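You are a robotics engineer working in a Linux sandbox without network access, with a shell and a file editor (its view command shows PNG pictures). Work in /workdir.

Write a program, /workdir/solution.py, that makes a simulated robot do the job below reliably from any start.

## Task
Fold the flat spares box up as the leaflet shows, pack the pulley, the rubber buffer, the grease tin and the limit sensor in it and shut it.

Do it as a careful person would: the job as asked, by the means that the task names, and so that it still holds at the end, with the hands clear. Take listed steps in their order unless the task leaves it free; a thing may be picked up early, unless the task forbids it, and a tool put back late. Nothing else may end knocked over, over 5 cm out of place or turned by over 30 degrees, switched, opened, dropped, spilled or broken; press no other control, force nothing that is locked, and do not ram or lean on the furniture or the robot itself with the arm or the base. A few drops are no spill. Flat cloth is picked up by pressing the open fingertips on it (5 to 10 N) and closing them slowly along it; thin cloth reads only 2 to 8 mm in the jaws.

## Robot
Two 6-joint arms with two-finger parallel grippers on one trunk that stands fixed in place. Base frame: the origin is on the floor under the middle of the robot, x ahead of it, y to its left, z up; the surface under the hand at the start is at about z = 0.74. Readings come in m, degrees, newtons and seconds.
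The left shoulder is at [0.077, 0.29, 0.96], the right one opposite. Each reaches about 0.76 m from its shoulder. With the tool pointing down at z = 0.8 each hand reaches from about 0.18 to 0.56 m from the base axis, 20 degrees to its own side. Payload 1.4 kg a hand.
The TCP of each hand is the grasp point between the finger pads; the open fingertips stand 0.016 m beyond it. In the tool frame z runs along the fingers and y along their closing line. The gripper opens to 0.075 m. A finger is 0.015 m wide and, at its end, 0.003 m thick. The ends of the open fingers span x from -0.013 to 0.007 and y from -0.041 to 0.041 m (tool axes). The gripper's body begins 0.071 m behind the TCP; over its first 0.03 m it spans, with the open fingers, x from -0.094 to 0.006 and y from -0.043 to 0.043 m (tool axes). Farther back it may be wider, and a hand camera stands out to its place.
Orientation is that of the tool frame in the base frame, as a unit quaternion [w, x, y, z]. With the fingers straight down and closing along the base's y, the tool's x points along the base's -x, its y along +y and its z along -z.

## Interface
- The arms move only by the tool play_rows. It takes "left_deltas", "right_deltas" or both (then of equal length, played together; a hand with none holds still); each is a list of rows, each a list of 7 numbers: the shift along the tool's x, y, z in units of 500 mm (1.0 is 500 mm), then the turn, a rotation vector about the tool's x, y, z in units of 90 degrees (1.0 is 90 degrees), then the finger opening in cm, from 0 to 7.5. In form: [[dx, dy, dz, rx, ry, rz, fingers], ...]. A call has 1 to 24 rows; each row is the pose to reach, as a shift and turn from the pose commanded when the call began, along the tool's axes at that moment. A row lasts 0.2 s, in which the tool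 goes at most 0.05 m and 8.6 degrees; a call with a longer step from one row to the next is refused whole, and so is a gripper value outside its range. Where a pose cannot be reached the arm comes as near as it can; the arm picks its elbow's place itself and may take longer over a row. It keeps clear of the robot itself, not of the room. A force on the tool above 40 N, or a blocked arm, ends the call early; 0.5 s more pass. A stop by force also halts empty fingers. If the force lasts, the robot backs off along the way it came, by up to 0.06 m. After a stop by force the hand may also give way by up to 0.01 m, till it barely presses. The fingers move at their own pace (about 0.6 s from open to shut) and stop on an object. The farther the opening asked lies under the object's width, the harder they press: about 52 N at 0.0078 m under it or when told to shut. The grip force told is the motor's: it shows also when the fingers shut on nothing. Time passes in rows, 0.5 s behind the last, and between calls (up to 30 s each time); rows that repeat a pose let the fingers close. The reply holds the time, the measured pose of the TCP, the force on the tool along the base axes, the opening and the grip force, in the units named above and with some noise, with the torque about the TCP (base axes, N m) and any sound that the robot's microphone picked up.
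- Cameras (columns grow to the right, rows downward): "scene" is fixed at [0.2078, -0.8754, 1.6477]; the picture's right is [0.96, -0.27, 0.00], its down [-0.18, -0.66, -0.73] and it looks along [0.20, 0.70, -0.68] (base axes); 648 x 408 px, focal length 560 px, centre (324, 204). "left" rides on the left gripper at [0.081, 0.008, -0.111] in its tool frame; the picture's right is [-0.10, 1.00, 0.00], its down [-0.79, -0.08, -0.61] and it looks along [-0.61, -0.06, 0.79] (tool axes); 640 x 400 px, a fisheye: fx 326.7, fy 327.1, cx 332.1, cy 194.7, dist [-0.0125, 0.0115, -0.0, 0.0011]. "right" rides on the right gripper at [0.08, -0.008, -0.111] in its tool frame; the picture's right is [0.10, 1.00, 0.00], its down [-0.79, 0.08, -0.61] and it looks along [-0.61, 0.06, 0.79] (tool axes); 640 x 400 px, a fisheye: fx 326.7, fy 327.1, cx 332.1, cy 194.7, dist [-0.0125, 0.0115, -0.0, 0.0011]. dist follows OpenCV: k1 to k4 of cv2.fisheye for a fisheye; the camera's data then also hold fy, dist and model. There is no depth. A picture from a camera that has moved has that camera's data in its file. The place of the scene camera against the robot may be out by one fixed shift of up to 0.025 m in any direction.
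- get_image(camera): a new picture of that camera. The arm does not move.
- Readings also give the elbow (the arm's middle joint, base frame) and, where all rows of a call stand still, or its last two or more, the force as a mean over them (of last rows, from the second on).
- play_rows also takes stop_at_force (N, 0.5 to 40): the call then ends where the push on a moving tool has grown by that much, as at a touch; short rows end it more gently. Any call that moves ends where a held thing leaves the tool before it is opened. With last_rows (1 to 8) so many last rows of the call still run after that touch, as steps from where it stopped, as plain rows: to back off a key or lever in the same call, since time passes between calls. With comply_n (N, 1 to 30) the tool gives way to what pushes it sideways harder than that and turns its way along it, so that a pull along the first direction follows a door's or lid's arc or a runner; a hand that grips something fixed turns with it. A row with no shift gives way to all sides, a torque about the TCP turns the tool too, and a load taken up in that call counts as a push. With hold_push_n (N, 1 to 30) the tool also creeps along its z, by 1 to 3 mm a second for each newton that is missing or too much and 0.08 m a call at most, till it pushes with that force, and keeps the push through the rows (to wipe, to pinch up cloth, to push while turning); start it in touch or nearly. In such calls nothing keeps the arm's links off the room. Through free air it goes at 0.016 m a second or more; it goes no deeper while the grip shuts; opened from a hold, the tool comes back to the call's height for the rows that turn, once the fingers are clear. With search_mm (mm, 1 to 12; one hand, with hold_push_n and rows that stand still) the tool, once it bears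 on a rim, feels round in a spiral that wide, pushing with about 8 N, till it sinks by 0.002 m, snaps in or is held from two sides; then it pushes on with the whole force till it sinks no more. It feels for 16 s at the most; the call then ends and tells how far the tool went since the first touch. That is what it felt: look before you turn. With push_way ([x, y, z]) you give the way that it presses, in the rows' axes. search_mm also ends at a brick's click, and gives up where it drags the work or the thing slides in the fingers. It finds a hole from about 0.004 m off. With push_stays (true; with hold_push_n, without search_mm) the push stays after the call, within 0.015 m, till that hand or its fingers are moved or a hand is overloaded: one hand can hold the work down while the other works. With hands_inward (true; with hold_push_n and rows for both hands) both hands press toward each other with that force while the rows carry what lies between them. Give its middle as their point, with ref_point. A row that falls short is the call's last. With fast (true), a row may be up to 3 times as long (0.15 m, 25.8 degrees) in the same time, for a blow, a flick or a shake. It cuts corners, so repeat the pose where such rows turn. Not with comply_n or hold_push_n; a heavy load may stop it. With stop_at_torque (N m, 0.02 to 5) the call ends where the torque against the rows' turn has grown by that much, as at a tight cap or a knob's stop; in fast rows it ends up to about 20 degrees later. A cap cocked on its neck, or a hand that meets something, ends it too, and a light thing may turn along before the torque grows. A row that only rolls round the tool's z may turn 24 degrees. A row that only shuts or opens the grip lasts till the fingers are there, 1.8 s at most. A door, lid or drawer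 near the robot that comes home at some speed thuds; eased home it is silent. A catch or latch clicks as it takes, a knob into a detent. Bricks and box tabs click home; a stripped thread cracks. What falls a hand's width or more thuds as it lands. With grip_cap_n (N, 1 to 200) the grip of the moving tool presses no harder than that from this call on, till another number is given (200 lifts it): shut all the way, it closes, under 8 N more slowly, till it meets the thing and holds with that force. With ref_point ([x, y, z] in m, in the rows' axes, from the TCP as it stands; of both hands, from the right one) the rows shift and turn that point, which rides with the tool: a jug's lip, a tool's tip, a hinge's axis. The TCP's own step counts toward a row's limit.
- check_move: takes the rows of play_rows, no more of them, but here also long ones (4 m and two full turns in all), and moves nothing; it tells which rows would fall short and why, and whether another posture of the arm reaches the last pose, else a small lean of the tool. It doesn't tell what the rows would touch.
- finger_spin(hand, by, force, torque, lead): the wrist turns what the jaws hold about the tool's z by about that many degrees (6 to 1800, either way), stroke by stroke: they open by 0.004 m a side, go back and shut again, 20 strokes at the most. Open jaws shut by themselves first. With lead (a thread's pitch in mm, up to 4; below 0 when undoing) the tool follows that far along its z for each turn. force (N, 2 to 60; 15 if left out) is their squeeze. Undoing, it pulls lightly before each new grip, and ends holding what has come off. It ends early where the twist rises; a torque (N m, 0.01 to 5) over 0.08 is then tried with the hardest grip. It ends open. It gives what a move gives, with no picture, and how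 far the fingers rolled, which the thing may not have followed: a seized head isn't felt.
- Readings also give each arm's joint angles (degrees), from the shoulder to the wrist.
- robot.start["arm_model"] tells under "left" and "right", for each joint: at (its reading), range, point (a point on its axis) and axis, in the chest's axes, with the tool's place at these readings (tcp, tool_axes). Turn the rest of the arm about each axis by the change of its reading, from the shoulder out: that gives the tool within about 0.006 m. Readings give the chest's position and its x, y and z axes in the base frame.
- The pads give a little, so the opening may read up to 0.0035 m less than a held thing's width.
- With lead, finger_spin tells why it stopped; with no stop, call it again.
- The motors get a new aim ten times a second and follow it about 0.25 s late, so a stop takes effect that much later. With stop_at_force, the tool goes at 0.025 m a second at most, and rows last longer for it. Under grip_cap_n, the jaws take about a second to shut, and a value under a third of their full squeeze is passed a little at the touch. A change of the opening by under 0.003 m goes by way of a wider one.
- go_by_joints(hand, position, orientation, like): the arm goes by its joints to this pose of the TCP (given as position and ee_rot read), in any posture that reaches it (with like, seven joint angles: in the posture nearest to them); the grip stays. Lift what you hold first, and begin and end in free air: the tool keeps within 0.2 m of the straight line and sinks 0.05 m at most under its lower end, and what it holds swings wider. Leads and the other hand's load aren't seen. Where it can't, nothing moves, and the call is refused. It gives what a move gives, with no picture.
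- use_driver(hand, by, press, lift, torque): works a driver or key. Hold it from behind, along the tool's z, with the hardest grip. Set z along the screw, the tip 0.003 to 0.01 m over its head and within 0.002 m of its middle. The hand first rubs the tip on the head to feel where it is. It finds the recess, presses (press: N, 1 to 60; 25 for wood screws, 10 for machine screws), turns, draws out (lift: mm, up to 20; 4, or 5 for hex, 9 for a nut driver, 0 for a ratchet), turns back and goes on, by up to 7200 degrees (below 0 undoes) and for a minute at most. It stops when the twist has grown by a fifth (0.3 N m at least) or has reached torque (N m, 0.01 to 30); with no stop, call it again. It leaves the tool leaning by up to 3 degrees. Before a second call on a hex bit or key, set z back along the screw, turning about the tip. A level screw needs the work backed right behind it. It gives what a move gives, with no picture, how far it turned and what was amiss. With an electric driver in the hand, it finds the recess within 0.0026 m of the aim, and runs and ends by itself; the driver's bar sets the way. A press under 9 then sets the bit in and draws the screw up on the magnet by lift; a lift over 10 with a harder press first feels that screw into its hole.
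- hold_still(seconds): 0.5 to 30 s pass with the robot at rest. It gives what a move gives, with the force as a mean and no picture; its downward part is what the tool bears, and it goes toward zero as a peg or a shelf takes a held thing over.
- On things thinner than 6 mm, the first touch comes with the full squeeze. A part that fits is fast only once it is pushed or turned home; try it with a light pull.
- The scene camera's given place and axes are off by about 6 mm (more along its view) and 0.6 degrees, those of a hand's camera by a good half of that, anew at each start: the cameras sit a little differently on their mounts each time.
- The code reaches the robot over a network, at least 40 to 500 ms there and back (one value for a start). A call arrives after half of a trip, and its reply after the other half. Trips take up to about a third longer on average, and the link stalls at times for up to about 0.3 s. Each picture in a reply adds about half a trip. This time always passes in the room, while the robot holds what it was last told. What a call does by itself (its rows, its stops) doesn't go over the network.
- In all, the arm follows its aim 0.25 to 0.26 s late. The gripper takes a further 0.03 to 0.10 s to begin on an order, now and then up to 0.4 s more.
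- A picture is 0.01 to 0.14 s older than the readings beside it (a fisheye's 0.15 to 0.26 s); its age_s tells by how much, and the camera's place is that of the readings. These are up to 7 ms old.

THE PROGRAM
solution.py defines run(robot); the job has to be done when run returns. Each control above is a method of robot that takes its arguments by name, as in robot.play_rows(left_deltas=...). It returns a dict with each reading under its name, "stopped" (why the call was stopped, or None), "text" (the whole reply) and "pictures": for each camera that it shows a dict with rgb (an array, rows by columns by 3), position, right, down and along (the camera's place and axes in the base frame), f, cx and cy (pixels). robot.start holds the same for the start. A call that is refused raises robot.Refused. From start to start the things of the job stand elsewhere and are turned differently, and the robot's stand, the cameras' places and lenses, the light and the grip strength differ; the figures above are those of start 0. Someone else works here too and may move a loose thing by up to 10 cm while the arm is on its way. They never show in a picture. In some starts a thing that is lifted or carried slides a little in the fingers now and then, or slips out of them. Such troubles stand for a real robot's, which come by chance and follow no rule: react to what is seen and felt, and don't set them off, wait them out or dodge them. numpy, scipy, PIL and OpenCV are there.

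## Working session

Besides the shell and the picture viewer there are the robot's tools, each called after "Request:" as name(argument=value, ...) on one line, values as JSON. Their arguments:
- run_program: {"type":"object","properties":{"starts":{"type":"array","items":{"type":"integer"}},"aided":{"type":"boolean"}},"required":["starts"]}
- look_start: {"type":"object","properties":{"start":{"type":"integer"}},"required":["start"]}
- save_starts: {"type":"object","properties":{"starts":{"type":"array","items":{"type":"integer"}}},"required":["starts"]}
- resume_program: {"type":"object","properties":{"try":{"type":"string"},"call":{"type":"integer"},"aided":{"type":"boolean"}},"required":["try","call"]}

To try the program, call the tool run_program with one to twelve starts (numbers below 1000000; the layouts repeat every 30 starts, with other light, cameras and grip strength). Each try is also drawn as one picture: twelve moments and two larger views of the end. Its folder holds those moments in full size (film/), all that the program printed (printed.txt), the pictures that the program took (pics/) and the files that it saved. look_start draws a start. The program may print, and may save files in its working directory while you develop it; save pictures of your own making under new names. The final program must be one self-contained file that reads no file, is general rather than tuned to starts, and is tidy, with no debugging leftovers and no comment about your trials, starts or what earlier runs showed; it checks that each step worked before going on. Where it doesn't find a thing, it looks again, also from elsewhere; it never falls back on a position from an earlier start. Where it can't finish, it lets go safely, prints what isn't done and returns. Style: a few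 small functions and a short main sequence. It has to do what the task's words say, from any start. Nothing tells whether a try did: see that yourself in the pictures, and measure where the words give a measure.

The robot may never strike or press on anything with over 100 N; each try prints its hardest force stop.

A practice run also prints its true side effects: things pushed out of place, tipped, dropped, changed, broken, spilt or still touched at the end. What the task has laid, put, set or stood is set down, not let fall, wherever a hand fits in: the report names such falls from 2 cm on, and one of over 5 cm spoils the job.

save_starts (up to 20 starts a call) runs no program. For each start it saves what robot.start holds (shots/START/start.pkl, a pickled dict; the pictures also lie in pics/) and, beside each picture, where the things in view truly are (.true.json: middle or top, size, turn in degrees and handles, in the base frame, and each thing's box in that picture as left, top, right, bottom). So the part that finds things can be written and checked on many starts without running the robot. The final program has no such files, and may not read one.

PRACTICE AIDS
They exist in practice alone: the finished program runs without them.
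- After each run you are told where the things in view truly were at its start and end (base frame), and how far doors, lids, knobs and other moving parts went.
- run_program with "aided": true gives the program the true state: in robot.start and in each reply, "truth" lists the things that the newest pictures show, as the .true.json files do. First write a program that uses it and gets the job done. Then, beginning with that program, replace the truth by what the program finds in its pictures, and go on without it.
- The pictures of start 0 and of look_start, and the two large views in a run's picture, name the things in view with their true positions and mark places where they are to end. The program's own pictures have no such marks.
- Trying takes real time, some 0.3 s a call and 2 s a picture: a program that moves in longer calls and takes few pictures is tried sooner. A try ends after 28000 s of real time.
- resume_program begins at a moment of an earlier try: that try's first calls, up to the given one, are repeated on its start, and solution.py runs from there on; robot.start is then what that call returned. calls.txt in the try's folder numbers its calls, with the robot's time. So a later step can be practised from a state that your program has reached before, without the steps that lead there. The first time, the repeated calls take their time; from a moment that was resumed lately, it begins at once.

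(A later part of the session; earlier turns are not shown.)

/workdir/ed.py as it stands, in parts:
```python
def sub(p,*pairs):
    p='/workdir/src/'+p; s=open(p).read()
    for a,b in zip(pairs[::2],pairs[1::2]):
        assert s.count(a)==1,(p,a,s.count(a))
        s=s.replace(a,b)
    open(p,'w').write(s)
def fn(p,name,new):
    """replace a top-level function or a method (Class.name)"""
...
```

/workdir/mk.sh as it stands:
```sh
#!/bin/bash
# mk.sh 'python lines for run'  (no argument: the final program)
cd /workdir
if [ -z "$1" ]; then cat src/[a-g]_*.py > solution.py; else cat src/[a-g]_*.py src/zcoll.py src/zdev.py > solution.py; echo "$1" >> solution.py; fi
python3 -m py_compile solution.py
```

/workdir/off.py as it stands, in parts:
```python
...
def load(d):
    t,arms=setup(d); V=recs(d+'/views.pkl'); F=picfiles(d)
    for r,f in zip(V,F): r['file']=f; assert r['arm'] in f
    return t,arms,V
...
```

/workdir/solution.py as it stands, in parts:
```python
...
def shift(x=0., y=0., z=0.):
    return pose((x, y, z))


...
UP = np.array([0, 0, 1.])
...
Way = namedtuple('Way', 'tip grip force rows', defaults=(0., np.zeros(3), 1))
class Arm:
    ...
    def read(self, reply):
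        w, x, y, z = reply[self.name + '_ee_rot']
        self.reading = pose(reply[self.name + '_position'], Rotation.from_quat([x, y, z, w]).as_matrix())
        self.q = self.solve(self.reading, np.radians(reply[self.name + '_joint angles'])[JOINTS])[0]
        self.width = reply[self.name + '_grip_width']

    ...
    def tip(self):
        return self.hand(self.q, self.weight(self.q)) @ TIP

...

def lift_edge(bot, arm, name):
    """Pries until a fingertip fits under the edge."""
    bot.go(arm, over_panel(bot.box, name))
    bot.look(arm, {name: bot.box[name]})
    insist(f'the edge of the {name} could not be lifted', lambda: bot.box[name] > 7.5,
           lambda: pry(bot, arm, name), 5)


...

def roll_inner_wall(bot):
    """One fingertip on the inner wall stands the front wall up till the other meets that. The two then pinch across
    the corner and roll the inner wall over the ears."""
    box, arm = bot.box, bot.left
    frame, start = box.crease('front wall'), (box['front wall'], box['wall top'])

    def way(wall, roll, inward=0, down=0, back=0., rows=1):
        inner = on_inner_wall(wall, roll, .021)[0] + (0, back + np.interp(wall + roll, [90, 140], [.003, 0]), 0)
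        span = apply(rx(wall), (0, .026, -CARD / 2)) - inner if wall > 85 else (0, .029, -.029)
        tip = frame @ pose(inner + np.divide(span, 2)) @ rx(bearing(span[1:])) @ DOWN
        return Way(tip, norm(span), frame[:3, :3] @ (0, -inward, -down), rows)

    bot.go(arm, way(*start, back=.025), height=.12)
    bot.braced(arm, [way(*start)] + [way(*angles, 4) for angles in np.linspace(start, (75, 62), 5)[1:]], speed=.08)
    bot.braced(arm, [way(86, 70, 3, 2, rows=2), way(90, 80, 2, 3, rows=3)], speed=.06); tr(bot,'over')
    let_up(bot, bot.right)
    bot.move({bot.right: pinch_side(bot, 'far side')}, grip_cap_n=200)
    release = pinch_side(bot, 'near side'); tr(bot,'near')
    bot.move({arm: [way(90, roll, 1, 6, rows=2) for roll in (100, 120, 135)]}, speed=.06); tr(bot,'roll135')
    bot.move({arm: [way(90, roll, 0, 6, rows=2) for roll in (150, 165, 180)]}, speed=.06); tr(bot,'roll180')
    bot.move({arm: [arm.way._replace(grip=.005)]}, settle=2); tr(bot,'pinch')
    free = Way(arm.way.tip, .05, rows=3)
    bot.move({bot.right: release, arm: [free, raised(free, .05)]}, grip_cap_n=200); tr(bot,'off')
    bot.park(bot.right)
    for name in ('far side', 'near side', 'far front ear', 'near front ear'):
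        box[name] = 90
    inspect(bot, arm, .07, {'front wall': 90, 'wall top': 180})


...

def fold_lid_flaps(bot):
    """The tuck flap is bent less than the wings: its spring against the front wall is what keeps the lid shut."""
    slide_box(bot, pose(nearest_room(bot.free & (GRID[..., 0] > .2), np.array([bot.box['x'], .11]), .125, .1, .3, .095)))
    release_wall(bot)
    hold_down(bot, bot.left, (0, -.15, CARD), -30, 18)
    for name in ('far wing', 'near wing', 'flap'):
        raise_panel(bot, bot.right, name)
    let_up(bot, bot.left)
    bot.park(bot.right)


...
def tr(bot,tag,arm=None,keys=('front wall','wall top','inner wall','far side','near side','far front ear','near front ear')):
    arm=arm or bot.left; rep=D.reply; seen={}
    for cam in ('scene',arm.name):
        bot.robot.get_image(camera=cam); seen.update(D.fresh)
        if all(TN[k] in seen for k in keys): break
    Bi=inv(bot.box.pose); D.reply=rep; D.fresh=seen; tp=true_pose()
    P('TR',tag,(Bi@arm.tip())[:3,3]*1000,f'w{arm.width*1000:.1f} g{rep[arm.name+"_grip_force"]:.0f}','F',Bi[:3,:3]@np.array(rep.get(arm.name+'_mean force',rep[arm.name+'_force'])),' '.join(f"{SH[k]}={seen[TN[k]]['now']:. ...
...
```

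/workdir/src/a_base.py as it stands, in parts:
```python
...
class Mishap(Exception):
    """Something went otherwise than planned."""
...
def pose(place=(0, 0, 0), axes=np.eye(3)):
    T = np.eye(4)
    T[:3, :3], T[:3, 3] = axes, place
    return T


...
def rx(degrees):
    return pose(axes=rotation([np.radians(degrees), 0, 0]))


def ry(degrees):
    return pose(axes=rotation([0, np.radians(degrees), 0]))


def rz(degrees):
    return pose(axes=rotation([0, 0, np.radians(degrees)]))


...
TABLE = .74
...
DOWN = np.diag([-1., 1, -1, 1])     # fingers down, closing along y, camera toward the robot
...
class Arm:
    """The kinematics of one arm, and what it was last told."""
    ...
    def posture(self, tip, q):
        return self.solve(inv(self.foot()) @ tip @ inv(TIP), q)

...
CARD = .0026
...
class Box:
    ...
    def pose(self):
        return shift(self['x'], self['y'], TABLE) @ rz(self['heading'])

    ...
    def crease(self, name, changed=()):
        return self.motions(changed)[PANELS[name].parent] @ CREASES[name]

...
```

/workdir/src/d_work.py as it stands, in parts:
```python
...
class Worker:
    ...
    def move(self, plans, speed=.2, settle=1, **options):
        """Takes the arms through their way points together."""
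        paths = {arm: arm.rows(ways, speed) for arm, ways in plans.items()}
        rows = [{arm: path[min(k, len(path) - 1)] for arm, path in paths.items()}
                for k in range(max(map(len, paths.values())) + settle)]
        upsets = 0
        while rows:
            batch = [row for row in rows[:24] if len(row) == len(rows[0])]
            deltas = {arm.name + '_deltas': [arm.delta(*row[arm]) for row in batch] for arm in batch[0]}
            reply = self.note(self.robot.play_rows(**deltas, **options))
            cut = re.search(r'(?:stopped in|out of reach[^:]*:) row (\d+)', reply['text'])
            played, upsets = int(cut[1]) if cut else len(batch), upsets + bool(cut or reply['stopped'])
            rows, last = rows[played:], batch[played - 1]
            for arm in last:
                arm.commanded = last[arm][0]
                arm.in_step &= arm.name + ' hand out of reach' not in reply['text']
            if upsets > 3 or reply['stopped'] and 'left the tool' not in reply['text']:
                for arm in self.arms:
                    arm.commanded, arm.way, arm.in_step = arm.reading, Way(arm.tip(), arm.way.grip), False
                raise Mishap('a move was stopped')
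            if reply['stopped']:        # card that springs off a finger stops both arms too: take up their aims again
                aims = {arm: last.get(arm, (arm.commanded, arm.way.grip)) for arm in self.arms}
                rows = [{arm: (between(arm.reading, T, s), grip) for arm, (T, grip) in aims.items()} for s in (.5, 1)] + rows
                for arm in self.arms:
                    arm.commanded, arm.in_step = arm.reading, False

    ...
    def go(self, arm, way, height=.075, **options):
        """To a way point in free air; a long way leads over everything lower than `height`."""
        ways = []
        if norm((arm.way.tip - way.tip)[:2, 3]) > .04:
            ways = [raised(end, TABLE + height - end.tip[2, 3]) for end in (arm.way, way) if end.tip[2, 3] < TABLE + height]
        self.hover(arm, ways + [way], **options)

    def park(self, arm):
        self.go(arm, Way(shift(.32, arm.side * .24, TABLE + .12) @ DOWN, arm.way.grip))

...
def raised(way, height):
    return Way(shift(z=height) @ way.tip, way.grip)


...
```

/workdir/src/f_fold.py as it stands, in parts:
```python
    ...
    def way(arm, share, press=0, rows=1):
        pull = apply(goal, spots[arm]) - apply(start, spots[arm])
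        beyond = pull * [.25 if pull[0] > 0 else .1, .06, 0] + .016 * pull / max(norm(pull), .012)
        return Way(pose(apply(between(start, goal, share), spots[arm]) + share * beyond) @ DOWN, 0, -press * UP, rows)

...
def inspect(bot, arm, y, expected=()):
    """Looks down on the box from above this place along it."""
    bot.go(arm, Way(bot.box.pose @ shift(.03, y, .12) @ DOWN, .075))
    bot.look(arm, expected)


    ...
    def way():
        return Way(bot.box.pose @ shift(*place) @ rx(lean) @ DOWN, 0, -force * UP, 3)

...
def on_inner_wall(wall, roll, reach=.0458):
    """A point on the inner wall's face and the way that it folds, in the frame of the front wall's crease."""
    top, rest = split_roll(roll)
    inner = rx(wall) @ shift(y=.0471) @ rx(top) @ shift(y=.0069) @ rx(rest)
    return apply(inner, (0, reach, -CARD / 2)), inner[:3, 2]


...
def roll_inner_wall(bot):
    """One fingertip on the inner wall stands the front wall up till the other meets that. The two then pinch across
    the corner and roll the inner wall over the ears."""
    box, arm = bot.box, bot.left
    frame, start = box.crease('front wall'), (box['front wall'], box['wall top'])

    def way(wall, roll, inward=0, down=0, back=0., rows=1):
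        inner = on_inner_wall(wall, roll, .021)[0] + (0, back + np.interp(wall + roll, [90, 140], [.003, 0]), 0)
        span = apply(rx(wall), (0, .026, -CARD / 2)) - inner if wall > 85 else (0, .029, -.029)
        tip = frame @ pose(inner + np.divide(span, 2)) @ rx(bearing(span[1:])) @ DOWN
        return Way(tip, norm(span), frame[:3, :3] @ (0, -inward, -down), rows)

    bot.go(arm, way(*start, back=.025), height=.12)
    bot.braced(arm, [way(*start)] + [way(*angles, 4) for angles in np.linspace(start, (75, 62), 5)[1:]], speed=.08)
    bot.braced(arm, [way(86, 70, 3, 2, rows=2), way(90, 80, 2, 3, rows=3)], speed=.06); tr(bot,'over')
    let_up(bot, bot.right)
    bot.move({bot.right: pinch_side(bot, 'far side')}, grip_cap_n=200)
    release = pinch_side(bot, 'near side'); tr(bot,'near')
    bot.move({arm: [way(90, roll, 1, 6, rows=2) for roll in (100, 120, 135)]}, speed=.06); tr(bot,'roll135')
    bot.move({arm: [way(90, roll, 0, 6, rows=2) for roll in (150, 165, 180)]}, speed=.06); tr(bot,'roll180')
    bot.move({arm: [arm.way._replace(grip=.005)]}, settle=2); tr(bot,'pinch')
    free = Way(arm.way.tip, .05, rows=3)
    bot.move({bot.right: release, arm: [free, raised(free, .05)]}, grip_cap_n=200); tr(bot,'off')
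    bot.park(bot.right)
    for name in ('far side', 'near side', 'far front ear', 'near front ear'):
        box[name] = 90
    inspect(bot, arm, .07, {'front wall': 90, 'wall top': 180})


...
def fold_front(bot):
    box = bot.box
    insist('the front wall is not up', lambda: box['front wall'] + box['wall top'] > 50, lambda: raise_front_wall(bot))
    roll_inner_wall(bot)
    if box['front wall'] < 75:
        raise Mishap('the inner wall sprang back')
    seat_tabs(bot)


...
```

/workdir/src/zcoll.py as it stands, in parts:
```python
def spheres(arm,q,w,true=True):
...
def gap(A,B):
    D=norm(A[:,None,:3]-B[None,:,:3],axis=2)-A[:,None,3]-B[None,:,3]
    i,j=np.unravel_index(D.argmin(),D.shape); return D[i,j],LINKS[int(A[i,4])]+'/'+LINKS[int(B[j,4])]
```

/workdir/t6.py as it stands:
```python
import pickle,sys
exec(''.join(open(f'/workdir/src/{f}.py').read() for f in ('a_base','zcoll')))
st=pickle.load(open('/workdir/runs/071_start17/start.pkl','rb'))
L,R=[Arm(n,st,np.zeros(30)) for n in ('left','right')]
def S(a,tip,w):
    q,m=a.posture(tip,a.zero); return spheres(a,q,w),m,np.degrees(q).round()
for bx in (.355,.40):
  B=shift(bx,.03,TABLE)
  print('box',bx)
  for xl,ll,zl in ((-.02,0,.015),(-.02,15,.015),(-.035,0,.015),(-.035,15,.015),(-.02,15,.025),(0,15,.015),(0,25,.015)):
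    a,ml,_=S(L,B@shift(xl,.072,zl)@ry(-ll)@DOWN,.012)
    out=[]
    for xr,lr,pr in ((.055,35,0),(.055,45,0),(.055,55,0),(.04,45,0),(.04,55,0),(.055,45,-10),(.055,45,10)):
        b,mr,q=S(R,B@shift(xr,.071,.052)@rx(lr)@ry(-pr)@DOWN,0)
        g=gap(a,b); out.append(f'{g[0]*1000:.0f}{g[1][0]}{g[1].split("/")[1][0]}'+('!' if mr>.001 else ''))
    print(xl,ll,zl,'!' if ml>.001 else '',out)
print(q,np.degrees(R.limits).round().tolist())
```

```bash
cd /workdir; cat src/c_parts.py; python3 - <<'E'
import re
s=open('runs/062_start7/solution.py').read()
i=s.index('def pry'); j=s.index('def lift_edge'); print(s[i:j])
i=s.index('def roll_inner_wall'); j=s.index('def fold_lid_flaps'); print(s[i:j])
E
cat ed.py
```

```text
# ---------------------------------------------------------------- the parts and the table

# Length and width of its coloured part, the heights between which that lies, and its colour test on the logarithms
# of red and blue against green and on the brightness against the table's.
Part = namedtuple('Part', 'length width foot top test')
PARTS = {
    'grease tin': Part(.041, .04, .012, .018, lambda red, blue, light: (blue < -.5) & (red < .5)),
    'limit sensor': Part(.045, .023, 0, .017, lambda red, blue, light: (red > .5) & (blue > -.25)),
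    'rubber buffer': Part(.035, .033, 0, .014, lambda red, blue, light: (light < .55) & (abs(red) < .25)),
    'pulley': Part(.038, .035, 0, .018, lambda red, blue, light: (light > .55) & (abs(red) < .12) & (blue > -.07)),
}
Sighting = namedtuple('Sighting', 'score place heading')

CELL = .002
GRID = np.stack(np.meshgrid(np.arange(.06, .8, CELL), np.arange(-.56, .56, CELL), [TABLE], indexing='ij'), -1)[:, :, 0]


def distances(place):
    return norm(GRID[..., :2] - place[:2], axis=2)


def blobs(mask):
    """The patches of a mask, without its pinholes and thin lines."""
    mask = cv2.morphologyEx(np.uint8(mask), cv2.MORPH_CLOSE, np.ones((3, 3), np.uint8))
    cv2.fillPoly(mask, cv2.findContours(mask, cv2.RETR_EXTERNAL, cv2.CHAIN_APPROX_SIMPLE)[0], 1)
    mask = cv2.morphologyEx(mask, cv2.MORPH_OPEN, cv2.getStructuringElement(cv2.MORPH_ELLIPSE, (9, 9)))
    count, labels = cv2.connectedComponents(mask)
    return (labels == label for label in range(1, count))


def footprint(cells, smear):
    """Width, length and heading of the thing that covers these cells when its height smears it along a vector."""
    cells, way = cells - cells.mean(0), smear / (norm(smear) + 1e-9)
    cells = cells - np.outer(cells @ way, way) * min(.9, .9 * norm(smear) / (4 * (cells @ way).std()))
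    spans, directions = np.linalg.eigh(np.cov(cells.T))
    return *(4 * np.sqrt(spans)), bearing(directions[:, 1])


def ring(image, place, inner, outer):
    radii = distances(place)
    return image[(radii > inner) & (radii < outer)].mean()


def sightings(view, name):
    """The patches in a view that look like this part, scored by size, surroundings and nearness."""
    part, found, eye = PARTS[name], [], view.camera()[:3, 3]
    uv = view.project(GRID + (part.foot + part.top) / 2 * UP)
    red, green, blue = cv2.split(pixels(view.rgb, uv) + 4)
    ground = np.float32(abs(pixels(view.card, uv)) > .5)
    light = green * cv2.blur(ground, (61, 61)) / (cv2.blur(green * ground, (61, 61)) + 1e-3)
    for blob in blobs(part.test(np.log(red / green), np.log(blue / green), light) & (green > 4.5)):
        place = GRID[blob].mean(0)
        smear = (place - eye)[:2] / (eye[2] - TABLE) * (part.top - part.foot)
        width, length, heading = footprint(GRID[blob][:, :2], smear)
        misfit = max(abs(np.log([width / part.width, length / part.length])))
        if misfit > .25 or norm(place - eye) > .52:
            continue
        radius, top = (part.length + norm(smear)) / 2, place[:2] + smear / 2
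        around = ring(ground, place, radius + .006, radius + .013)
        dark_hub = ring(light, top, .0035, .007) < .78 * ring(light, top, .01, .014)
        if around > .5 and not (name == 'pulley' and dark_hub):     # that would be a guide roller
            found.append(Sighting(around - 2 * misfit - norm(place - eye), place, heading))
    return found


def free_table(views, box, parts):
    """The cells of the table that hold nothing but the blank and its parts."""
    seen = np.array([pixels(view.card, view.project(GRID)) for view in views])
    square = np.ones((9, 9), np.uint8)
    green = cv2.morphologyEx(np.uint8((seen < -.5).any(0)), cv2.MORPH_OPEN, square)
    table = cv2.fillConvexPoly(np.zeros_like(green), cv2.convexHull(cv2.findNonZero(green)), 1)
    ours = covered(box, box.pose, .012) | np.any([distances(part.place) < .045 for part in parts.values()], 0)
    return table & cv2.morphologyEx(green | ours, cv2.MORPH_CLOSE, square)


def covered(box, place, margin):
    """The cells within a margin of the box if it lay at this place."""
    points = apply(place @ inv(box.pose), box.place(POINTS))
    cells = np.int32((points - GRID[0, 0])[:, 1::-1] / CELL + .5)
    outside = cv2.fillConvexPoly(np.ones(GRID.shape[:2], np.uint8), cv2.convexHull(cells), 0)
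    return cv2.distanceTransform(outside, cv2.DIST_L2, 5) * CELL <= margin


def nearest_room(free, wish, near, far, right, left):
    """The place nearest to the one wished for that has this much free table on its four sides."""
    near, far, right, left = (int(length / CELL) for length in (near, far, right, left))
    room = cv2.erode(np.uint8(free), np.ones((near + far + 1, right + left + 1), np.uint8), anchor=(right, near),
                     borderValue=0)
    if not room.any():
        raise Mishap('there is no room on the table')
    return GRID[room > 0][distances(wish)[room > 0].argmin()]
def pry(bot, arm, name):
    """Sets one fingertip against a flat panel's edge and the other on the card beyond its crease, pinches lightly and
    tips the edge up."""
    box, fold, length = bot.box, FOLDS[name], PANELS[name].length
    frame, opening, corner = fold_frame(box, name), min(.075, length + .028), .005 * abs(sin(fold.roll))

    def way(gap, height, inward=0, down=0, rows=1):
        return Way(outer_finger(box, name, length + gap, corner - CARD / 2 + height, 5.5, opening), opening,
                   frame[:3, :3] @ (0, -inward, -down), rows)

    bot.hover(arm, [way(.009, .015)], grip_cap_n=11)
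    height = .001
    for _ in range(4):
        bot.braced(arm, [way(.009, height + .003), way(.008, height), way(-.001, height, rows=2), way(0, height, 3, 0, 2)], speed=.06)
        gap = -arm.lag() @ frame[:3, 1]
        if abs(gap) < .004:
            break
        height += .0008 * np.sign(gap)      # the finger stuck on the table, or went over the edge
        bot.braced(arm, [way(gap, height + .004)], settle=0)
    bot.braced(arm, [way(0, 0, 3, 2), way(0, 0, 3, 17, 2)], speed=.06)
    for down in (17, 13, 9):
        bot.move({arm: [way(0, 0, 2, down)._replace(grip=0)]}, settle=2)
        if arm.width < length + .009:
            break
    width = arm.width
    if width > length - .008:
        pivot = frame @ shift(0, length - width - .001, CARD / 2)
        start = outer_finger(box, name, length, corner - CARD / 2, np.degrees(CARD / width), width)
        top = bearing((length * cos(fold.pried) + width - length, length * sin(fold.pried)))
        bot.braced(arm, [Way(pivot @ rx(angle) @ inv(pivot) @ start, 0, -14 * UP) for angle in np.linspace(0, top, 6)[1:]])
    free = Way(arm.way.tip, min(.075, arm.width + .014), rows=2)
    bot.hover(arm, [free._replace(force=.7 * arm.way.force, rows=1), free, raised(free, .025), over_panel(box, name)],
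              grip_cap_n=200)
    bot.look(arm, {name: 8})
    return f'{(width - length)*1000:.1f} h{height*1000:.1f} gap{gap*1000:.0f} N{down}'



def roll_inner_wall(bot):
    """Stands the front wall up, rolls the inner wall over the ears and pinches the two together."""
    box, arm = bot.box, bot.left
    frame, start = box.crease('front wall'), (box['front wall'], box['wall top'])

    def way(wall, roll, lean, opening=None, back=0., up=0., push=1., rows=1):
        (edge, onward), slope = wall_edge(wall, roll), wall + roll
        finger = edge - .011 * rx(max(slope, 75))[:3, 1] + (0, np.interp(slope, [120, 180], [.003, 0]) + back, up)
        opening = opening or (CARD / 2 - finger[1]) / cos(lean)
        force = onward * push * np.interp(slope, [50, 80, 120, 160, 200, 230], [0, 1.2, 1.5, 2.8, 2.8, 0])
        return Way(frame @ pose(finger) @ rx(-lean) @ shift(y=opening / 2) @ DOWN, opening, frame[:3, :3] @ force, rows)

    def astride(opening, height, rows=2):
        return Way(frame @ shift(0, (CARD - opening) / 2, height - CARD / 2) @ DOWN, opening, rows=rows)

    bot.go(arm, way(*start, 25, .06, .025, .03, 0))
    bot.braced(arm, [way(*start, 25, .06, .015, 0, 0)] + [way(*angles, 25, .055) for angles in np.linspace(start, (78, 65), 5)], speed=.08)
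    bot.braced(arm, [way(82, 78, 24, .05, push=1.4), way(86, 88, 22, .045, push=2, rows=2)], speed=.06)
    let_up(bot, bot.right)
    bot.move({bot.right: pinch_side(bot, 'far side')}, grip_cap_n=200)
    release = pinch_side(bot, 'near side')
    bot.move({arm: [way(90, roll, lean, rows=2) for roll, lean in ((95, 21), (105, 18), (120, 13), (135, 7))]
              + [astride(.034, .012), astride(.034, .003)]}, speed=.06)
    bot.move({arm: [astride(.011, .003, 4), Way(astride(.011, .003).tip)]}, settle=2, grip_cap_n=30)
    bot.move({bot.right: release, arm: [astride(.011, .003)._replace(grip=.03), astride(.03, .08)]}, grip_cap_n=200)
    bot.park(bot.right)
    bot.look(arm, {'front wall': 90, 'wall top': 180, **{name: 90 for name in PANELS if 'side' in name or 'front ear' in name}})


def seat_tabs(bot):
    """Presses on the wall's top till the tabs click into their slots."""
    top = Way(bot.box.pose @ shift(0, .07, .051) @ rz(-90) @ DOWN)
    bot.go(bot.left, raised(top, .025))
    bot.move({bot.left: [top] + [Way(top.tip, 0, -force * UP, 3) for force in (6, 14, 22)]}, speed=.06)
    bot.hover(bot.left, [top._replace(rows=2), raised(top, .05)])
    bot.look(bot.left)


def fold_front(bot):
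    box = bot.box
    insist('the front wall is not up', lambda: box['front wall'] + box['wall top'] > 50, lambda: raise_front_wall(bot))
    roll_inner_wall(bot)
    seat_tabs(bot)



def sub(p,*pairs):
    p='/workdir/src/'+p; s=open(p).read()
    for a,b in zip(pairs[::2],pairs[1::2]):
        assert s.count(a)==1,(p,a,s.count(a))
        s=s.replace(a,b)
    open(p,'w').write(s)
def fn(p,name,new):
    """replace a top-level function or a method (Class.name)"""
    import ast
    p='/workdir/src/'+p; s=open(p).read(); body=ast.parse(s).body
    for part in name.split('.'):
        node=[n for n in body if getattr(n,'name',None)==part][0]; body=node.body
    L=s.split('\n'); a=min([node.lineno]+[d.lineno for d in node.decorator_list])-1; b=node.end_lineno
    if not new:
        while b<len(L) and not L[b].strip(): b+=1
    L[a:b]=new.strip('\n').split('\n') if new else []
    open(p,'w').write('\n'.join(L))
```

```bash
cd /workdir; python3 t6.py; ./show.sh 71 'resync|drag|push_ear|FIX|left the tool' 17 | tail -4 | cut -c1-1500
```

```text
box 0.355
-0.02 0 0.015  ['-18bf', '-13bf', '-5bf', '-14bf', '-6bf', '-6bf', '-16bf']
-0.02 15 0.015  ['1bb', '3bb', '11bb', '-8bb', '3bb', '18bb', '-9bb']
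-0.035 0 0.015  ['-8wb', '-3bf', '3bf', '-13bf', '-5bf', '5bf', '-11bf']
-0.035 15 0.015  ['15bb', '16bb', '23bb', '3bb', '11bb', '32bb', '1bb']
-0.02 15 0.025  ['-3bb', '2bb', '12bb', '-10bb', '3bb', '17bb', '-12bb']
0 15 0.015  ['-14bb', '-11bb', '0bb', '-14bb', '-2bb', '-0bb', '-14bb']
0 25 0.015  ['-0bb', '3bb', '13bb', '-9bb', '4bb', '18bb', '-11bb']
box 0.4
-0.02 0 0.015  ['-18bf', '-13bf', '-5bf', '-14bf', '-6bf', '-6bf', '-16bf']
-0.02 15 0.015  ['1bb', '3bb', '11bb', '-8bb', '3bb', '18bb', '-9bb']
-0.035 0 0.015  ['-8wb', '-3bf', '3bf', '-13bf', '-5bf', '5bf', '-11bf']
-0.035 15 0.015  ['15bb', '16bb', '23bb', '3bb', '11bb', '32bb', '1bb']
-0.02 15 0.025  ['-3bb', '2bb', '12bb', '-10bb', '3bb', '17bb', '-12bb']
0 15 0.015  ['-14bb', '-11bb', '0bb', '-14bb', '-2bb', '-0bb', '-14bb']
0 25 0.015  ['-0bb', '3bb', '13bb', '-9bb', '4bb', '18bb', '-11bb']
[33. 53. 84.  6. 61. 48.] [[-148.0, 173.0], [-88.0, 118.0], [16.0, 175.0], [-88.0, 88.0], [2.0, 178.0], [-118.0, 118.0]]
12 == SAVE survey [339 0 -17] cpu 5
34 pry top=12(2+15) x16.5 h1.0 gap-2 end-0.9; 47 pry FS=12(12) x17.5 h1.0 gap0 end6.0; 56 sweep FS=77(79); 65 pry NS=13(12) x17.8 h1.0 gap0 end8.2; 74 sweep NS=81(81) NFE=0(-9) NBE=-0(-9); 75 == SAVE fold_sides [357 29 -3] cpu 9
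104 == SAVE fold_ears [357 31 -3] cpu 12
106 raise_front_wall top=13(2+15); 110 raise_front_wall front=26(27) top=51(9+38); 114 TR over [-2 61 46] w41.2 g3 F [-5 0 3] front=90 top=15 inner=61 FS=73 NS=73 FFE=103 NFE=104 [-3 -4 -1]; 123 TR near [-2 61 45] w40.9 g1 F [-1 0 3] front=89 top=17 inner=63 FS=82 NS=88 FFE=89 NFE=90 [-0 -4 0]; 127 TR roll135 [-2 63 31] w25.2 g2 F [-0 -1 8] front=90 top=21 inner=116 FS=85 NS=92 FFE=90 NFE=90 [-0 -5 0]; 129 TR roll180 [-1 69 26] w9.0 g41 F [-5 2 7] front=91 top=54 inner=124 FS=87 NS=92 FFE=90 NFE=90 [-0 -5 0]; 131 TR pinch [0 72 24] w8.4 g32 F [-1 -1 2] front=91 top=57 inner=122 FS=88 NS=92 FFE=90 NFE=90 [1 -3 0]; 133 TR off [1 73 75] w50.1 g0 F [0 -1 -4] front=51 top=27 inner=71 FS=79 NS=81 FFE=79 NFE=80 [2 -10 -1]; 138 inspect 0.78 d[-4 10 -1]  front=45(51) top=180(27+71) FFE=90(79) NS=90(81) NFE=90(80); 138 MISHAP the inner wall sprang back; 138 UNFINISHED the inner wall sprang back
```

```bash
cd /workdir; cat > /tmp/e1.py <<'E'
from ed import *
import re
s=open('runs/062_start7/solution.py').read()
fn('f_fold.py','pry',s[s.index('def pry'):s.index('def lift_edge')])
sub('d_work.py','upsets > 3','upsets > 8')
sub('f_fold.py',"""    bot.move({arm: [arm.way._replace(grip=.005)]}, settle=2); tr(bot,'pinch')
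""","""    pinch = arm.way.tip
    for cap, force in ((14, 16), (20, 24), (26, 30), (34, 34)):
        bot.move({arm: [Way(pinch, .014, rows=2)]}, grip_cap_n=cap)
        bot.move({arm: [Way(pinch, 0)]}, settle=4); tr(bot,f'pinch{cap}')
        bot.move({arm: [Way(pinch, 0, -force * UP, 4), Way(shift(z=-.008) @ pinch, 0, -force * UP, 4)]}, settle=2); tr(bot,f'down{force}')
        bot.move({arm: [Way(arm.tip(), 0, rows=3)]})
""")
E
python3 /tmp/e1.py; ./mk.sh 'def run(robot): D.fix=True; D.tries=1; dev(robot,steps=[fold_front],resume=(68,"fold_ears"))'; ls runs/068_start7 | head -20
```

```text
calls.txt
det.txt
film
film.png
fold_ears.pkl
fold_sides.pkl
free.png
looks.pkl
out.txt
pics
printed.txt
solution.py
start.pkl
survey.pkl
views.pkl
```

Request:
resume_program(try="068_start7", call=109, aided=true)

```text
start 7: the program ran to its end; ended at 344 s after 59 calls; force stops 0; side effects: none; picture: runs/072_start7/film.png
truly, at the start (base frame, m): flat spares box middle [0.352, 0.1, 0.741], turned 174.0 degrees; pulley middle [0.607, 0.163, 0.749], turned -166.0 degrees; flat spares box inside top [0.352, 0.099, 0.743], turned 174.0 degrees; rubber buffer middle [0.526, 0.173, 0.749], turned -25.0 degrees; grease tin middle [0.549, -0.06, 0.749], turned 99.0 degrees; limit sensor middle [0.546, -0.153, 0.748], turned -179.0 degrees; flat spares box front wall middle [0.362, 0.2, 0.741], turned to -0.0 degrees (shut 90.0, open 0.0); flat spares box wall top middle [0.365, 0.227, 0.741], turned to -0.0 degrees (shut 90.0, open 0.0); flat spares box inner wall middle [0.367, 0.253, 0.741], turned to 0.0 degrees (shut 90.0, open 0.0); flat spares box left front ear middle [0.457, 0.193, 0.741], turned to -0.0 degrees (shut 90.0, open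 0.0); flat spares box right front ear middle [0.268, 0.212, 0.741], turned to -0.0 degrees (shut 90.0, open 0.0); flat spares box left side middle [0.446, 0.091, 0.741], turned to -0.0 degrees (shut 90.0, open 0.0); flat spares box right side middle [0.257, 0.11, 0.741], turned to -0.0 degrees (shut 90.0, open 0.0); white guide roller middle [0.375, 0.39, 0.746], turned -90.0 degrees; white guide roller middle [0.45, 0.39, 0.746], turned -90.0 degrees; flat spares box back wall middle [0.342, 0.0, 0.741], turned to -0.0 degrees (shut 90.0, open 0.0)
truly, at the end (base frame, m): flat spares box middle [0.345, 0.029, 0.742], turned 178.0 degrees; pulley middle [0.607, 0.163, 0.749], turned -166.0 degrees; flat spares box inside top [0.345, 0.028, 0.743], turned 178.0 degrees; rubber buffer middle [0.526, 0.173, 0.749], turned -25.0 degrees; limit sensor middle [0.546, -0.153, 0.748], turned -179.0 degrees; flat spares box lid flap middle [0.337, -0.256, 0.742], turned to 0.5 degrees (shut 90.0, open 0.0); flat spares box wall top middle [0.348, 0.135, 0.782], turned to 34.0 degrees (shut 90.0, open 0.0); flat spares box lid middle [0.339, -0.166, 0.741], turned to 0.0 degrees (shut 90.0, open 0.0); flat spares box inner wall middle [0.347, 0.114, 0.794], turned to 72.7 degrees (shut 90.0, open 0.0); flat spares box right lid wing middle [0.255, -0.166, 0.742], turned to 0.3 degrees (shut 90.0, open 0.0); flat spares box front wall middle [0.347, 0.121, 0.76], turned to 51.7 degrees (shut 90.0, open 0.0); flat spares box right front ear middle [0.301, 0.108, 0.769], turned to 81.3 degrees (shut 90.0, open 0.0); flat spares box left lid wing middle [0.424, -0.171, 0.742], turned to 0.3 degrees (shut 90.0, open 0.0); flat spares box left front ear middle [0.394, 0.106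, 0.769], turned to 80.3 degrees (shut 90.0, open 0.0); white guide roller middle [0.375, 0.39, 0.746], turned -90.0 degrees; flat spares box right back ear middle [0.293, -0.051, 0.768], turned to 71.3 degrees (shut 90.0, open 0.0)
truly, parts that move: flat spares box front wall turns from 90 (shut) to 0 (open) degrees: -0 at the start, -0 to 91.2 on the way, 51.7 at the end; flat spares box wall top turns from 90 (shut) to 0 (open) degrees: -0 at the start, -0 to 60.7 on the way, 34 at the end; flat spares box inner wall turns from 90 (shut) to 0 (open) degrees: 0 at the start, 0 to 123.6 on the way, 72.7 at the end; flat spares box left front ear turns from 90 (shut) to 0 (open) degrees: -0 at the start, -0 to 98.8 on the way, 80.3 at the end; flat spares box right front ear turns from 90 (shut) to 0 (open) degrees: -0 at the start, -0 to 102 on the way, 81.3 at the end; flat spares box left side turns from 90 (shut) to 0 (open) degrees: -0 at the start, -0 to 91.6 on the way, 80.9 at the end; flat spares box right side turns from 90 (shut) to 0 (open) degrees: -0 at the start, -0 to 92 on the way, 82.2 at the end; flat spares box back wall turns from 90 (shut) to 0 (open) degrees: -0 at the start, -0.5 to 0.6 on the way, -0 at the end
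```

```bash
cd /workdir; ./show.sh 72 'resync|drag|push_ear|FIX|left the tool' | sed 's/; /\n/g'
```

```text
== 072_start7
111 raise_front_wall top=14(1+15)
115 raise_front_wall front=26(27) top=52(10+39)
120 TR over [-3 60 45] w41.1 g3 F [3 2 2] front=91 top=14 inner=62 FS=76 NS=75 FFE=99 NFE=102 [-4 -1 1]
130 TR near [-3 61 45] w40.7 g1 F [1 1 2] front=89 top=17 inner=64 FS=84 NS=92 FFE=90 NFE=90 [-4 -2 -0]
132 TR roll135 [-1 62 31] w25.1 g3 F [-3 2 6] front=89 top=23 inner=114 FS=85 NS=92 FFE=90 NFE=90 [-4 -3 -0]
134 TR roll180 [-1 69 27] w10.4 g11 F [-3 1 7] front=91 top=51 inner=123 FS=87 NS=92 FFE=90 NFE=90 [-4 -3 -0]
137 TR pinch14 [-0 71 27] w11.1 g10 F [-1 -1 0] front=90 top=50 inner=123 FS=88 NS=92 FFE=90 NFE=90 [-3 0 -0]
139 TR down16 [-3 73 19] w8.9 g16 F [1 -1 24] front=90 top=60 inner=119 FS=88 NS=92 FFE=90 NFE=90 [-3 0 1]
143 TR pinch20 [1 73 25] w8.3 g32 F [-2 0 -0] front=91 top=58 inner=122 FS=88 NS=92 FFE=90 NFE=90 [-0 3 -0]
145 TR down24 [-6 76 15] w8.4 g32 F [-0 -1 29] front=91 top=59 inner=120 FS=88 NS=92 FFE=90 NFE=90 [-5 1 1]
149 TR pinch26 [0 72 27] w8.5 g25 F [0 -0 -5] front=91 top=57 inner=122 FS=88 NS=92 FFE=90 NFE=90 [-1 2 -0]
151 TR down30 [-7 76 15] w8.5 g24 F [-0 -2 34] front=90 top=60 inner=119 FS=88 NS=92 FFE=90 NFE=90 [-4 0 1]
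155 TR pinch34 [1 74 27] w8.3 g34 F [4 -4 -4] front=91 top=57 inner=122 FS=88 NS=92 FFE=90 NFE=90 [-1 2 -0]
157 TR down34 [-7 76 15] w8.4 g35 F [-2 0 39] front=90 top=60 inner=120 FS=88 NS=92 FFE=90 NFE=90 [-4 1 1]
160 TR off [-7 75 63] w50.3 g0 F [0 -1 -4] front=52 top=34 inner=73 FS=81 NS=82 FFE=80 NFE=81 [-3 -6 -1]
164 inspect 0.79 d[-0 9 -0]  front=49(52) top=180(34+73) FFE=90(80) NS=90(82) NFE=90(81)
164 MISHAP the inner wall sprang back
164 UNFINISHED the inner wall sprang back
```

```bash
cd /workdir; cat > /tmp/e1.py <<'E'
from ed import *
s=open('src/f_fold.py').read()
i=s.index("    bot.move({arm: [way(90, roll, 0, 6, rows=2) for roll in (150, 165, 180)]}")
j=s.index("def fold_front(bot)")
s=s[:i]+'''    bot.move({bot.right: release}, grip_cap_n=200); tr(bot,'released')


def seat_tabs(bot):
    """The right hand pushes the inner wall home, and the left one's upper finger presses the ridge till the tabs click."""
    box, left, right = bot.box, bot.left, bot.right
    frame = box.crease('front wall')

    def pusher(roll, push=0, back=0., rows=2):
        place, onward = on_inner_wall(90, roll, .03)
        return Way(frame @ pose(place - (.003 + back) * onward) @ shift(x=-.025) @ rx(25) @ DOWN, 0, frame[:3, :3] @ onward * push, rows)

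    def presser(down, sunk, rows=3):
        tip = frame @ shift(0, CARD / 2, .0225 - sunk) @ rx(-58) @ shift(y=-.0145) @ DOWN
        return Way(tip, .029, frame[:3, :3] @ (0, -5, -down), rows)

    held = left.way
    bot.go(right, pusher(135, back=.03))
    bot.move({right: [pusher(135), pusher(150, 2), pusher(165, 3.5), pusher(180, 4.5)],
              left: [held._replace(force=frame[:3, :3] @ (0, -push, -6), rows=2) for push in (1, 2, 3.5, 4.5)]}, speed=.06); tr(bot,'pushed')
    bot.move({left: [presser(6, 0)]}, speed=.06); tr(bot,'lean')
    bot.move({left: [presser(14, .002)]}, speed=.06); tr(bot,'press14')
    bot.move({left: [presser(22, .004)]}, speed=.06); tr(bot,'press22')
    bot.move({left: [presser(28, .004)]}, speed=.06); tr(bot,'press28')
    bot.move({right: [pusher(180, 0, .006, 4)]}, speed=.06); tr(bot,'back')
    bot.move({right: [raised(right.way, .08)], left: [Way(left.way.tip, .029, rows=3), Way(shift(0, .01, .02) @ left.way.tip, .035)]})
    bot.park(right)
    for name in ('far side', 'near side', 'far front ear', 'near front ear'):
        box[name] = 90
    inspect(bot, left, .07, {'front wall': 90, 'wall top': 180})


'''+s[j:]
s=s.replace("""    if box['front wall'] < 75:
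        raise Mishap('the inner wall sprang back')
    seat_tabs(bot)
""","""    seat_tabs(bot)
    if box['front wall'] < 75:
        raise Mishap('the inner wall sprang back')
""")
open('src/f_fold.py','w').write(s)
E
python3 /tmp/e1.py; ./mk.sh 'def run(robot): D.fix=True; D.tries=1; dev(robot,steps=[fold_front],resume=(68,"fold_ears"))'
```

```text
(no output)
```

Request:
resume_program(try="068_start7", call=109, aided=true)

```text
start 7: the program ran to its end; ended at 326 s after 50 calls; force stops 0; side effects: none; picture: runs/073_start7/film.png
truly, at the start (base frame, m): flat spares box middle [0.352, 0.1, 0.741], turned 174.0 degrees; pulley middle [0.607, 0.163, 0.749], turned -166.0 degrees; flat spares box inside top [0.352, 0.099, 0.743], turned 174.0 degrees; rubber buffer middle [0.526, 0.173, 0.749], turned -25.0 degrees; grease tin middle [0.549, -0.06, 0.749], turned 99.0 degrees; limit sensor middle [0.546, -0.153, 0.748], turned -179.0 degrees; flat spares box front wall middle [0.362, 0.2, 0.741], turned to -0.0 degrees (shut 90.0, open 0.0); flat spares box wall top middle [0.365, 0.227, 0.741], turned to -0.0 degrees (shut 90.0, open 0.0); flat spares box inner wall middle [0.367, 0.253, 0.741], turned to 0.0 degrees (shut 90.0, open 0.0); flat spares box left front ear middle [0.457, 0.193, 0.741], turned to -0.0 degrees (shut 90.0, open 0.0); flat spares box right front ear middle [0.268, 0.212, 0.741], turned to -0.0 degrees (shut 90.0, open 0.0); flat spares box left side middle [0.446, 0.091, 0.741], turned to -0.0 degrees (shut 90.0, open 0.0); flat spares box right side middle [0.257, 0.11, 0.741], turned to -0.0 degrees (shut 90.0, open 0.0); white guide roller middle [0.375, 0.39, 0.746], turned -90.0 degrees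; white guide roller middle [0.45, 0.39, 0.746], turned -90.0 degrees; flat spares box back wall middle [0.342, 0.0, 0.741], turned to -0.0 degrees (shut 90.0, open 0.0)
truly, at the end (base frame, m): flat spares box middle [0.356, 0.026, 0.741], turned 177.0 degrees; pulley middle [0.607, 0.163, 0.749], turned -166.0 degrees; flat spares box inside top [0.356, 0.024, 0.743], turned 177.0 degrees; rubber buffer middle [0.526, 0.173, 0.749], turned -25.0 degrees; grease tin middle [0.549, -0.06, 0.749], turned 99.0 degrees; limit sensor middle [0.546, -0.153, 0.748], turned -179.0 degrees; flat spares box lid flap middle [0.34, -0.259, 0.742], turned to 0.1 degrees (shut 90.0, open 0.0); flat spares box wall top middle [0.363, 0.133, 0.781], turned to 16.8 degrees (shut 90.0, open 0.0); flat spares box lid middle [0.345, -0.169, 0.742], turned to -0.1 degrees (shut 90.0, open 0.0); flat spares box inner wall middle [0.362, 0.116, 0.799], turned to 74.2 degrees (shut 90.0, open 0.0); flat spares box right lid wing middle [0.26, -0.167, 0.742], turned to 0.3 degrees (shut 90.0, open 0.0); flat spares box right front ear middle [0.315, 0.106, 0.769], turned to 81.2 degrees (shut 90.0, open 0.0); flat spares box front wall middle [0.362, 0.117, 0.76], turned to 51.3 degrees (shut 90.0, open 0.0); flat spares box left lid wing middle [0.43, -0.177, 0.742], turned to 0.3 degrees (shut 90.0, open 0.0); flat spares box left front ear middle [0.408, 0.101, 0.769], turned to 80.1 degrees (shut 90.0, open 0.0); white guide roller middle [0.375, 0.39, 0.746], turned -90.0 degrees
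truly, parts that move: flat spares box front wall turns from 90 (shut) to 0 (open) degrees: -0 at the start, -0 to 90.4 on the way, 51.3 at the end; flat spares box wall top turns from 90 (shut) to 0 (open) degrees: -0 at the start, -0 to 33 on the way, 16.8 at the end; flat spares box inner wall turns from 90 (shut) to 0 (open) degrees: 0 at the start, 0 to 125.2 on the way, 74.2 at the end; flat spares box left front ear turns from 90 (shut) to 0 (open) degrees: -0 at the start, -0 to 98.4 on the way, 80.1 at the end; flat spares box right front ear turns from 90 (shut) to 0 (open) degrees: -0 at the start, -0 to 102.9 on the way, 81.2 at the end; flat spares box left side turns from 90 (shut) to 0 (open) degrees: -0 at the start, -0 to 87.7 on the way, 80.9 at the end; flat spares box right side turns from 90 (shut) to 0 (open) degrees: -0 at the start, -0 to 91.9 on the way, 82.2 at the end; flat spares box back wall turns from 90 (shut) to 0 (open) degrees: -0 at the start, -3.6 to 0.2 on the way, -3.6 at the end
```

```bash
cd /workdir; ./show.sh 73 'resync|drag|push_ear|FIX|left the tool' | sed 's/; /\n/g'
```

```text
== 073_start7
111 raise_front_wall top=14(1+15)
115 raise_front_wall front=26(27) top=53(10+38) FS=82(76)
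119 TR over [-3 61 45] w40.6 g5 F [-5 2 4] front=88 top=15 inner=66 FS=76 NS=74 FFE=98 NFE=102 [-4 -2 1]
131 TR near [-2 61 44] w40.0 g1 F [-1 1 3] front=87 top=18 inner=67 FS=83 NS=92 FFE=89 NFE=90 [-4 -3 -0]
134 TR roll135 [-2 61 31] w24.9 g2 F [1 -0 9] front=90 top=26 inner=112 FS=85 NS=92 FFE=90 NFE=90 [-3 -3 -0]
136 TR released [-1 63 30] w24.8 g1 F [-2 0 7] front=89 top=26 inner=115 FS=85 NS=86 FFE=90 NFE=90 [-3 -3 -0]
140 TR pushed [-1 73 25] w23.8 g0 F [1 6 0] front=90 top=25 inner=124 FS=86 NS=86 FFE=90 NFE=90 [-3 11 -1]
141 ~ gap -16 body/body
142 TR lean [-3 79 22] w30.2 g6 F [-2 5 6] front=90 top=29 inner=125 FS=87 NS=87 FFE=90 NFE=90 [-3 13 1]
144 TR press14 [-2 80 12] w29.1 g3 F [4 5 8] front=90 top=32 inner=125 FS=87 NS=87 FFE=90 NFE=90 [-4 17 -1]
146 TR press22 [-1 81 10] w28.5 g0 F [-3 2 18] front=90 top=32 inner=125 FS=87 NS=87 FFE=90 NFE=90 [-4 17 -1]
148 TR press28 [-3 82 8] w27.8 g0 F [2 2 28] front=90 top=33 inner=125 FS=87 NS=87 FFE=90 NFE=90 [-4 18 -1]
150 TR back [-3 82 8] w27.8 g0 F [1 4 28] front=90 top=33 inner=125 FS=87 NS=87 FFE=90 NFE=90 [-4 18 -1]
155 inspect LOST 0.05 d[-0 0 -0] e[-8 10 2] front=90(51) top=180(17+74) FS=90(81) FFE=90(80) NS=90(82) NFE=90(81)
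155 MISHAP the box is not where it should be
155 UNFINISHED the box is not where it should be
```

```bash
cd /workdir; cat > t6.py <<'E'
import pickle,sys
exec(''.join(open(f'/workdir/src/{f}.py').read() for f in ('a_base','zcoll')))
st=pickle.load(open('/workdir/runs/071_start17/start.pkl','rb'))
L,R=[Arm(n,st,np.zeros(30)) for n in ('left','right')]
def S(a,tip,w):
    q,m=a.posture(tip,a.zero); return spheres(a,q,w),m,np.degrees(q).round()
for bx in (.355,.41):
  B=shift(bx,.03,TABLE)
  print('box',bx)
  for xl,ll,xr in ((0,25,.05),(-.015,20,.05),(-.03,20,.05),(0,-25,-.05),(.02,-20,-.05)):
    a,ml,_=S(L,B@shift(xl,.072,.018)@ry(-ll)@DOWN,.012)
    print(xl,ll,'!' if ml>.001 else '')
    for lr in (35,45,55):
      out=[]
      for psi in (-75,-60,-45,-30,0,15,30,45,60):
        b,mr,q=S(R,B@shift(xr,.071,.052)@rz(psi)@rx(lr)@DOWN,0)
        g=gap(a,b); out.append(f'{psi}:{g[0]*1000:.0f}{g[1][0]}{g[1].split("/")[1][0]}'+('!' if mr>.001 else ''))
      print('   ',lr,*out)
E
python3 t6.py
```

```text
box 0.355
0 25 
    35 -75:-44ww! -60:-32ww -45:-27bb -30:-22bb 0:-6bb 15:2bb 30:3bb! 45:-12bb! 60:-22bb!
    45 -75:-24bb! -60:-23bb -45:-24bb -30:-19bb 0:-1bb 15:8bb 30:15bb! 45:1bb! 60:-9bb!
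    55 -75:-30bb -60:-25bb -45:-11bb -30:-5bb 0:10bb 15:19bb 30:27bb! 45:14bb! 60:3bb!
-0.015 20 
    35 -75:-43ww! -60:-33ww -45:-23bb -30:-17bb 0:-1bb 15:7bb 30:7bb! 45:-7bb! 60:-18bb!
    45 -75:-27bb! -60:-23bb -45:-25bb -30:-18bb 0:2bb 15:12bb 30:19bb! 45:4bb! 60:-7bb!
    55 -75:-29bb -60:-24bb -45:-10bb -30:-6bb 0:12bb 15:22bb 30:31bb! 45:16bb! 60:4bb!
-0.03 20 
    35 -75:-55ww! -60:-33mc -45:-21mc -30:-15mc 0:13bb 15:21bb 30:22bb! 45:8bb! 60:-5bb!
    45 -75:-30ww! -60:-32bb -45:-21cc -30:-8bb 0:16bb 15:27bb 30:33bb! 45:18bb! 60:5bb!
    55 -75:-23bb -60:-21bb -45:-15bb -30:-5bc 0:23bb 15:36bb 30:45bb! 45:29bb! 60:15bb!
0 -25 
    35 -75:32cb! -60:24cb -45:21cb -30:16cb 0:5cb 15:-15cb 30:-23bb 45:-25ww 60:-36ff!
    45 -75:50cb! -60:42cb -45:39cb -30:34cb 0:12bb 15:-11bb 30:-19bb 45:-35ww 60:-51ww!
    55 -75:57ff! -60:56ff -45:55ff -30:53cb 0:13bb 15:-7bb 30:-28bb 45:-26bb 60:-38mw!
0.02 -20 
    35 -75:36cb! -60:28cb -45:25cb -30:18cb 0:2cb 15:-12cb 30:-30bb 45:-29bb 60:-31ff!
    45 -75:53cb! -60:47cb -45:43cb -30:36cb 0:15bb 15:-8bb 30:-23bb 45:-28ww 60:-45mw!
    55 -75:71cb! -60:65cb -45:61cb -30:54cb 0:18bb 15:-4bb 30:-34bb 45:-33bb 60:-40mw!
box 0.41
0 25 
    35 -75:-39ww -60:-27bb -45:-27bb -30:-22bb 0:-6bb 15:-7bb! 30:-18bb! 45:-19bb! 60:-27bb!
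    45 -75:-25bb -60:-23bb -45:-24bb -30:-19bb 0:-1bb 15:7bb! 30:-2bb! 45:-6bb! 60:-20bb!
    55 -75:-30bb -60:-25bb -45:-11bb -30:-5bb 0:10bb 15:19bb 30:13bb! 45:6bb! 60:-9bb!
-0.015 20 
    35 -75:-39ww -60:-27ww -45:-23bb -30:-17bb 0:-1bb 15:-3bb! 30:-14bb! 45:-18bb! 60:-22bb!
    45 -75:-28bb -60:-23bb -45:-25bb -30:-18bb 0:2bb 15:11bb! 30:0bb! 45:-5bb! 60:-16bb!
    55 -75:-29bb -60:-24bb -45:-10bb -30:-6bb 0:12bb 15:22bb 30:15bb! 45:7bb! 60:-6bb!
-0.03 20 
    35 -75:-49ww -60:-33mc -45:-21mc -30:-15mc 0:13bb 15:12bb! 30:-1bb! 45:-10bb! 60:-13bb!
    45 -75:-30bb -60:-32bb -45:-21cc -30:-8bb 0:16bb 15:25bb! 30:13bb! 45:3bb! 60:-2bb!
    55 -75:-23bb -60:-21bb -45:-15bb -30:-5bc 0:23bb 15:35bb 30:27bb! 45:16bb! 60:7bb!
0 -25 !
    35 -75:27cb! -60:21cb -45:17cb -30:13cb 0:-0cb 15:-15cb 30:-22bb 45:-23bb! 60:-23cb!
    45 -75:45cb! -60:39cb -45:35cb -30:31cb 0:15bb 15:-8bb 30:-25bb 45:-22bb! 60:-25bb!
    55 -75:61cb! -60:57cb -45:53cb -30:48cb 0:17bb 15:-8bb 30:-29bb 45:-24bb! 60:-19bb!
0.02 -20 !
    35 -75:34cb! -60:27cb -45:23cb -30:15cb 0:-2cb 15:-13cb 30:-26bb 45:-24bb! 60:-21cb!
    45 -75:51cb! -60:45cb -45:41cb -30:33cb 0:16cb 15:-5bb 30:-26bb 45:-21bb! 60:-15bb!
    55 -75:67cb! -60:63cb -45:58cb -30:51cb 0:21bb 15:-3bb 30:-30bb 45:-19bb! 60:-10bb!
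```

```bash
cd /workdir; sed -i 's/for xl,ll,xr in .*/for xl,ll,xr in ((0,0,-.055),(0,-10,-.055),(0,-15,-.055),(.015,-10,-.055)):/; s/for lr in (35,45,55)/for lr in (45,52)/; s/for psi in .*/for psi in (-60,-50,-40,-30):/' t6.py; python3 t6.py; grep -h "SAVE fold_ears" runs/06*/out.txt runs/07*/out.txt
```

```text
box 0.355
0 0 
    45 -60:-4cb -50:2cb -40:7cb -30:12cb
    52 -60:6cb -50:11cb -40:16cb -30:22cb
0 -10 
    45 -60:12cb -50:13cb -40:14cb -30:15cb
    52 -60:24cb -50:25cb -40:26cb -30:27cb
0 -15 
    45 -60:23cb -50:22cb -40:21cb -30:20cb
    52 -60:35cb -50:35cb -40:34cb -30:33cb
0.015 -10 
    45 -60:22cb -50:22cb -40:21cb -30:20cb
    52 -60:35cb -50:34cb -40:33cb -30:32cb
box 0.41
0 0 
    45 -60:-4cb -50:2cb -40:7cb -30:12cb
    52 -60:6cb -50:11cb -40:16cb -30:22cb
0 -10 
    45 -60:12cb -50:13cb -40:14cb -30:15cb
    52 -60:24cb -50:25cb -40:26cb -30:27cb
0 -15 
    45 -60:23cb -50:22cb -40:21cb -30:20cb
    52 -60:35cb -50:35cb -40:34cb -30:33cb
0.015 -10 
    45 -60:22cb -50:22cb -40:21cb -30:20cb
    52 -60:35cb -50:34cb -40:33cb -30:32cb
106 == SAVE fold_ears [357 35 1] cpu 11
106 == SAVE fold_ears [360 31 -4] cpu 11
105 == SAVE fold_ears [357 32 -1] cpu 11
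105 == SAVE fold_ears [354 30 -1] cpu 11
109 == SAVE fold_ears [357 34 1] cpu 12
106 == SAVE fold_ears [358 31 -3] cpu 12
105 == SAVE fold_ears [358 31 -2] cpu 12
109 == SAVE fold_ears [352 31 -0] cpu 13
135 == SAVE fold_ears [357 35 1] cpu 14
104 == SAVE fold_ears [357 31 -3] cpu 12
106 == SAVE fold_ears [387 32 -0] cpu 12
131 == SAVE fold_ears [358 31 -2] cpu 14
106 == SAVE fold_ears [352 29 0] cpu 12
```

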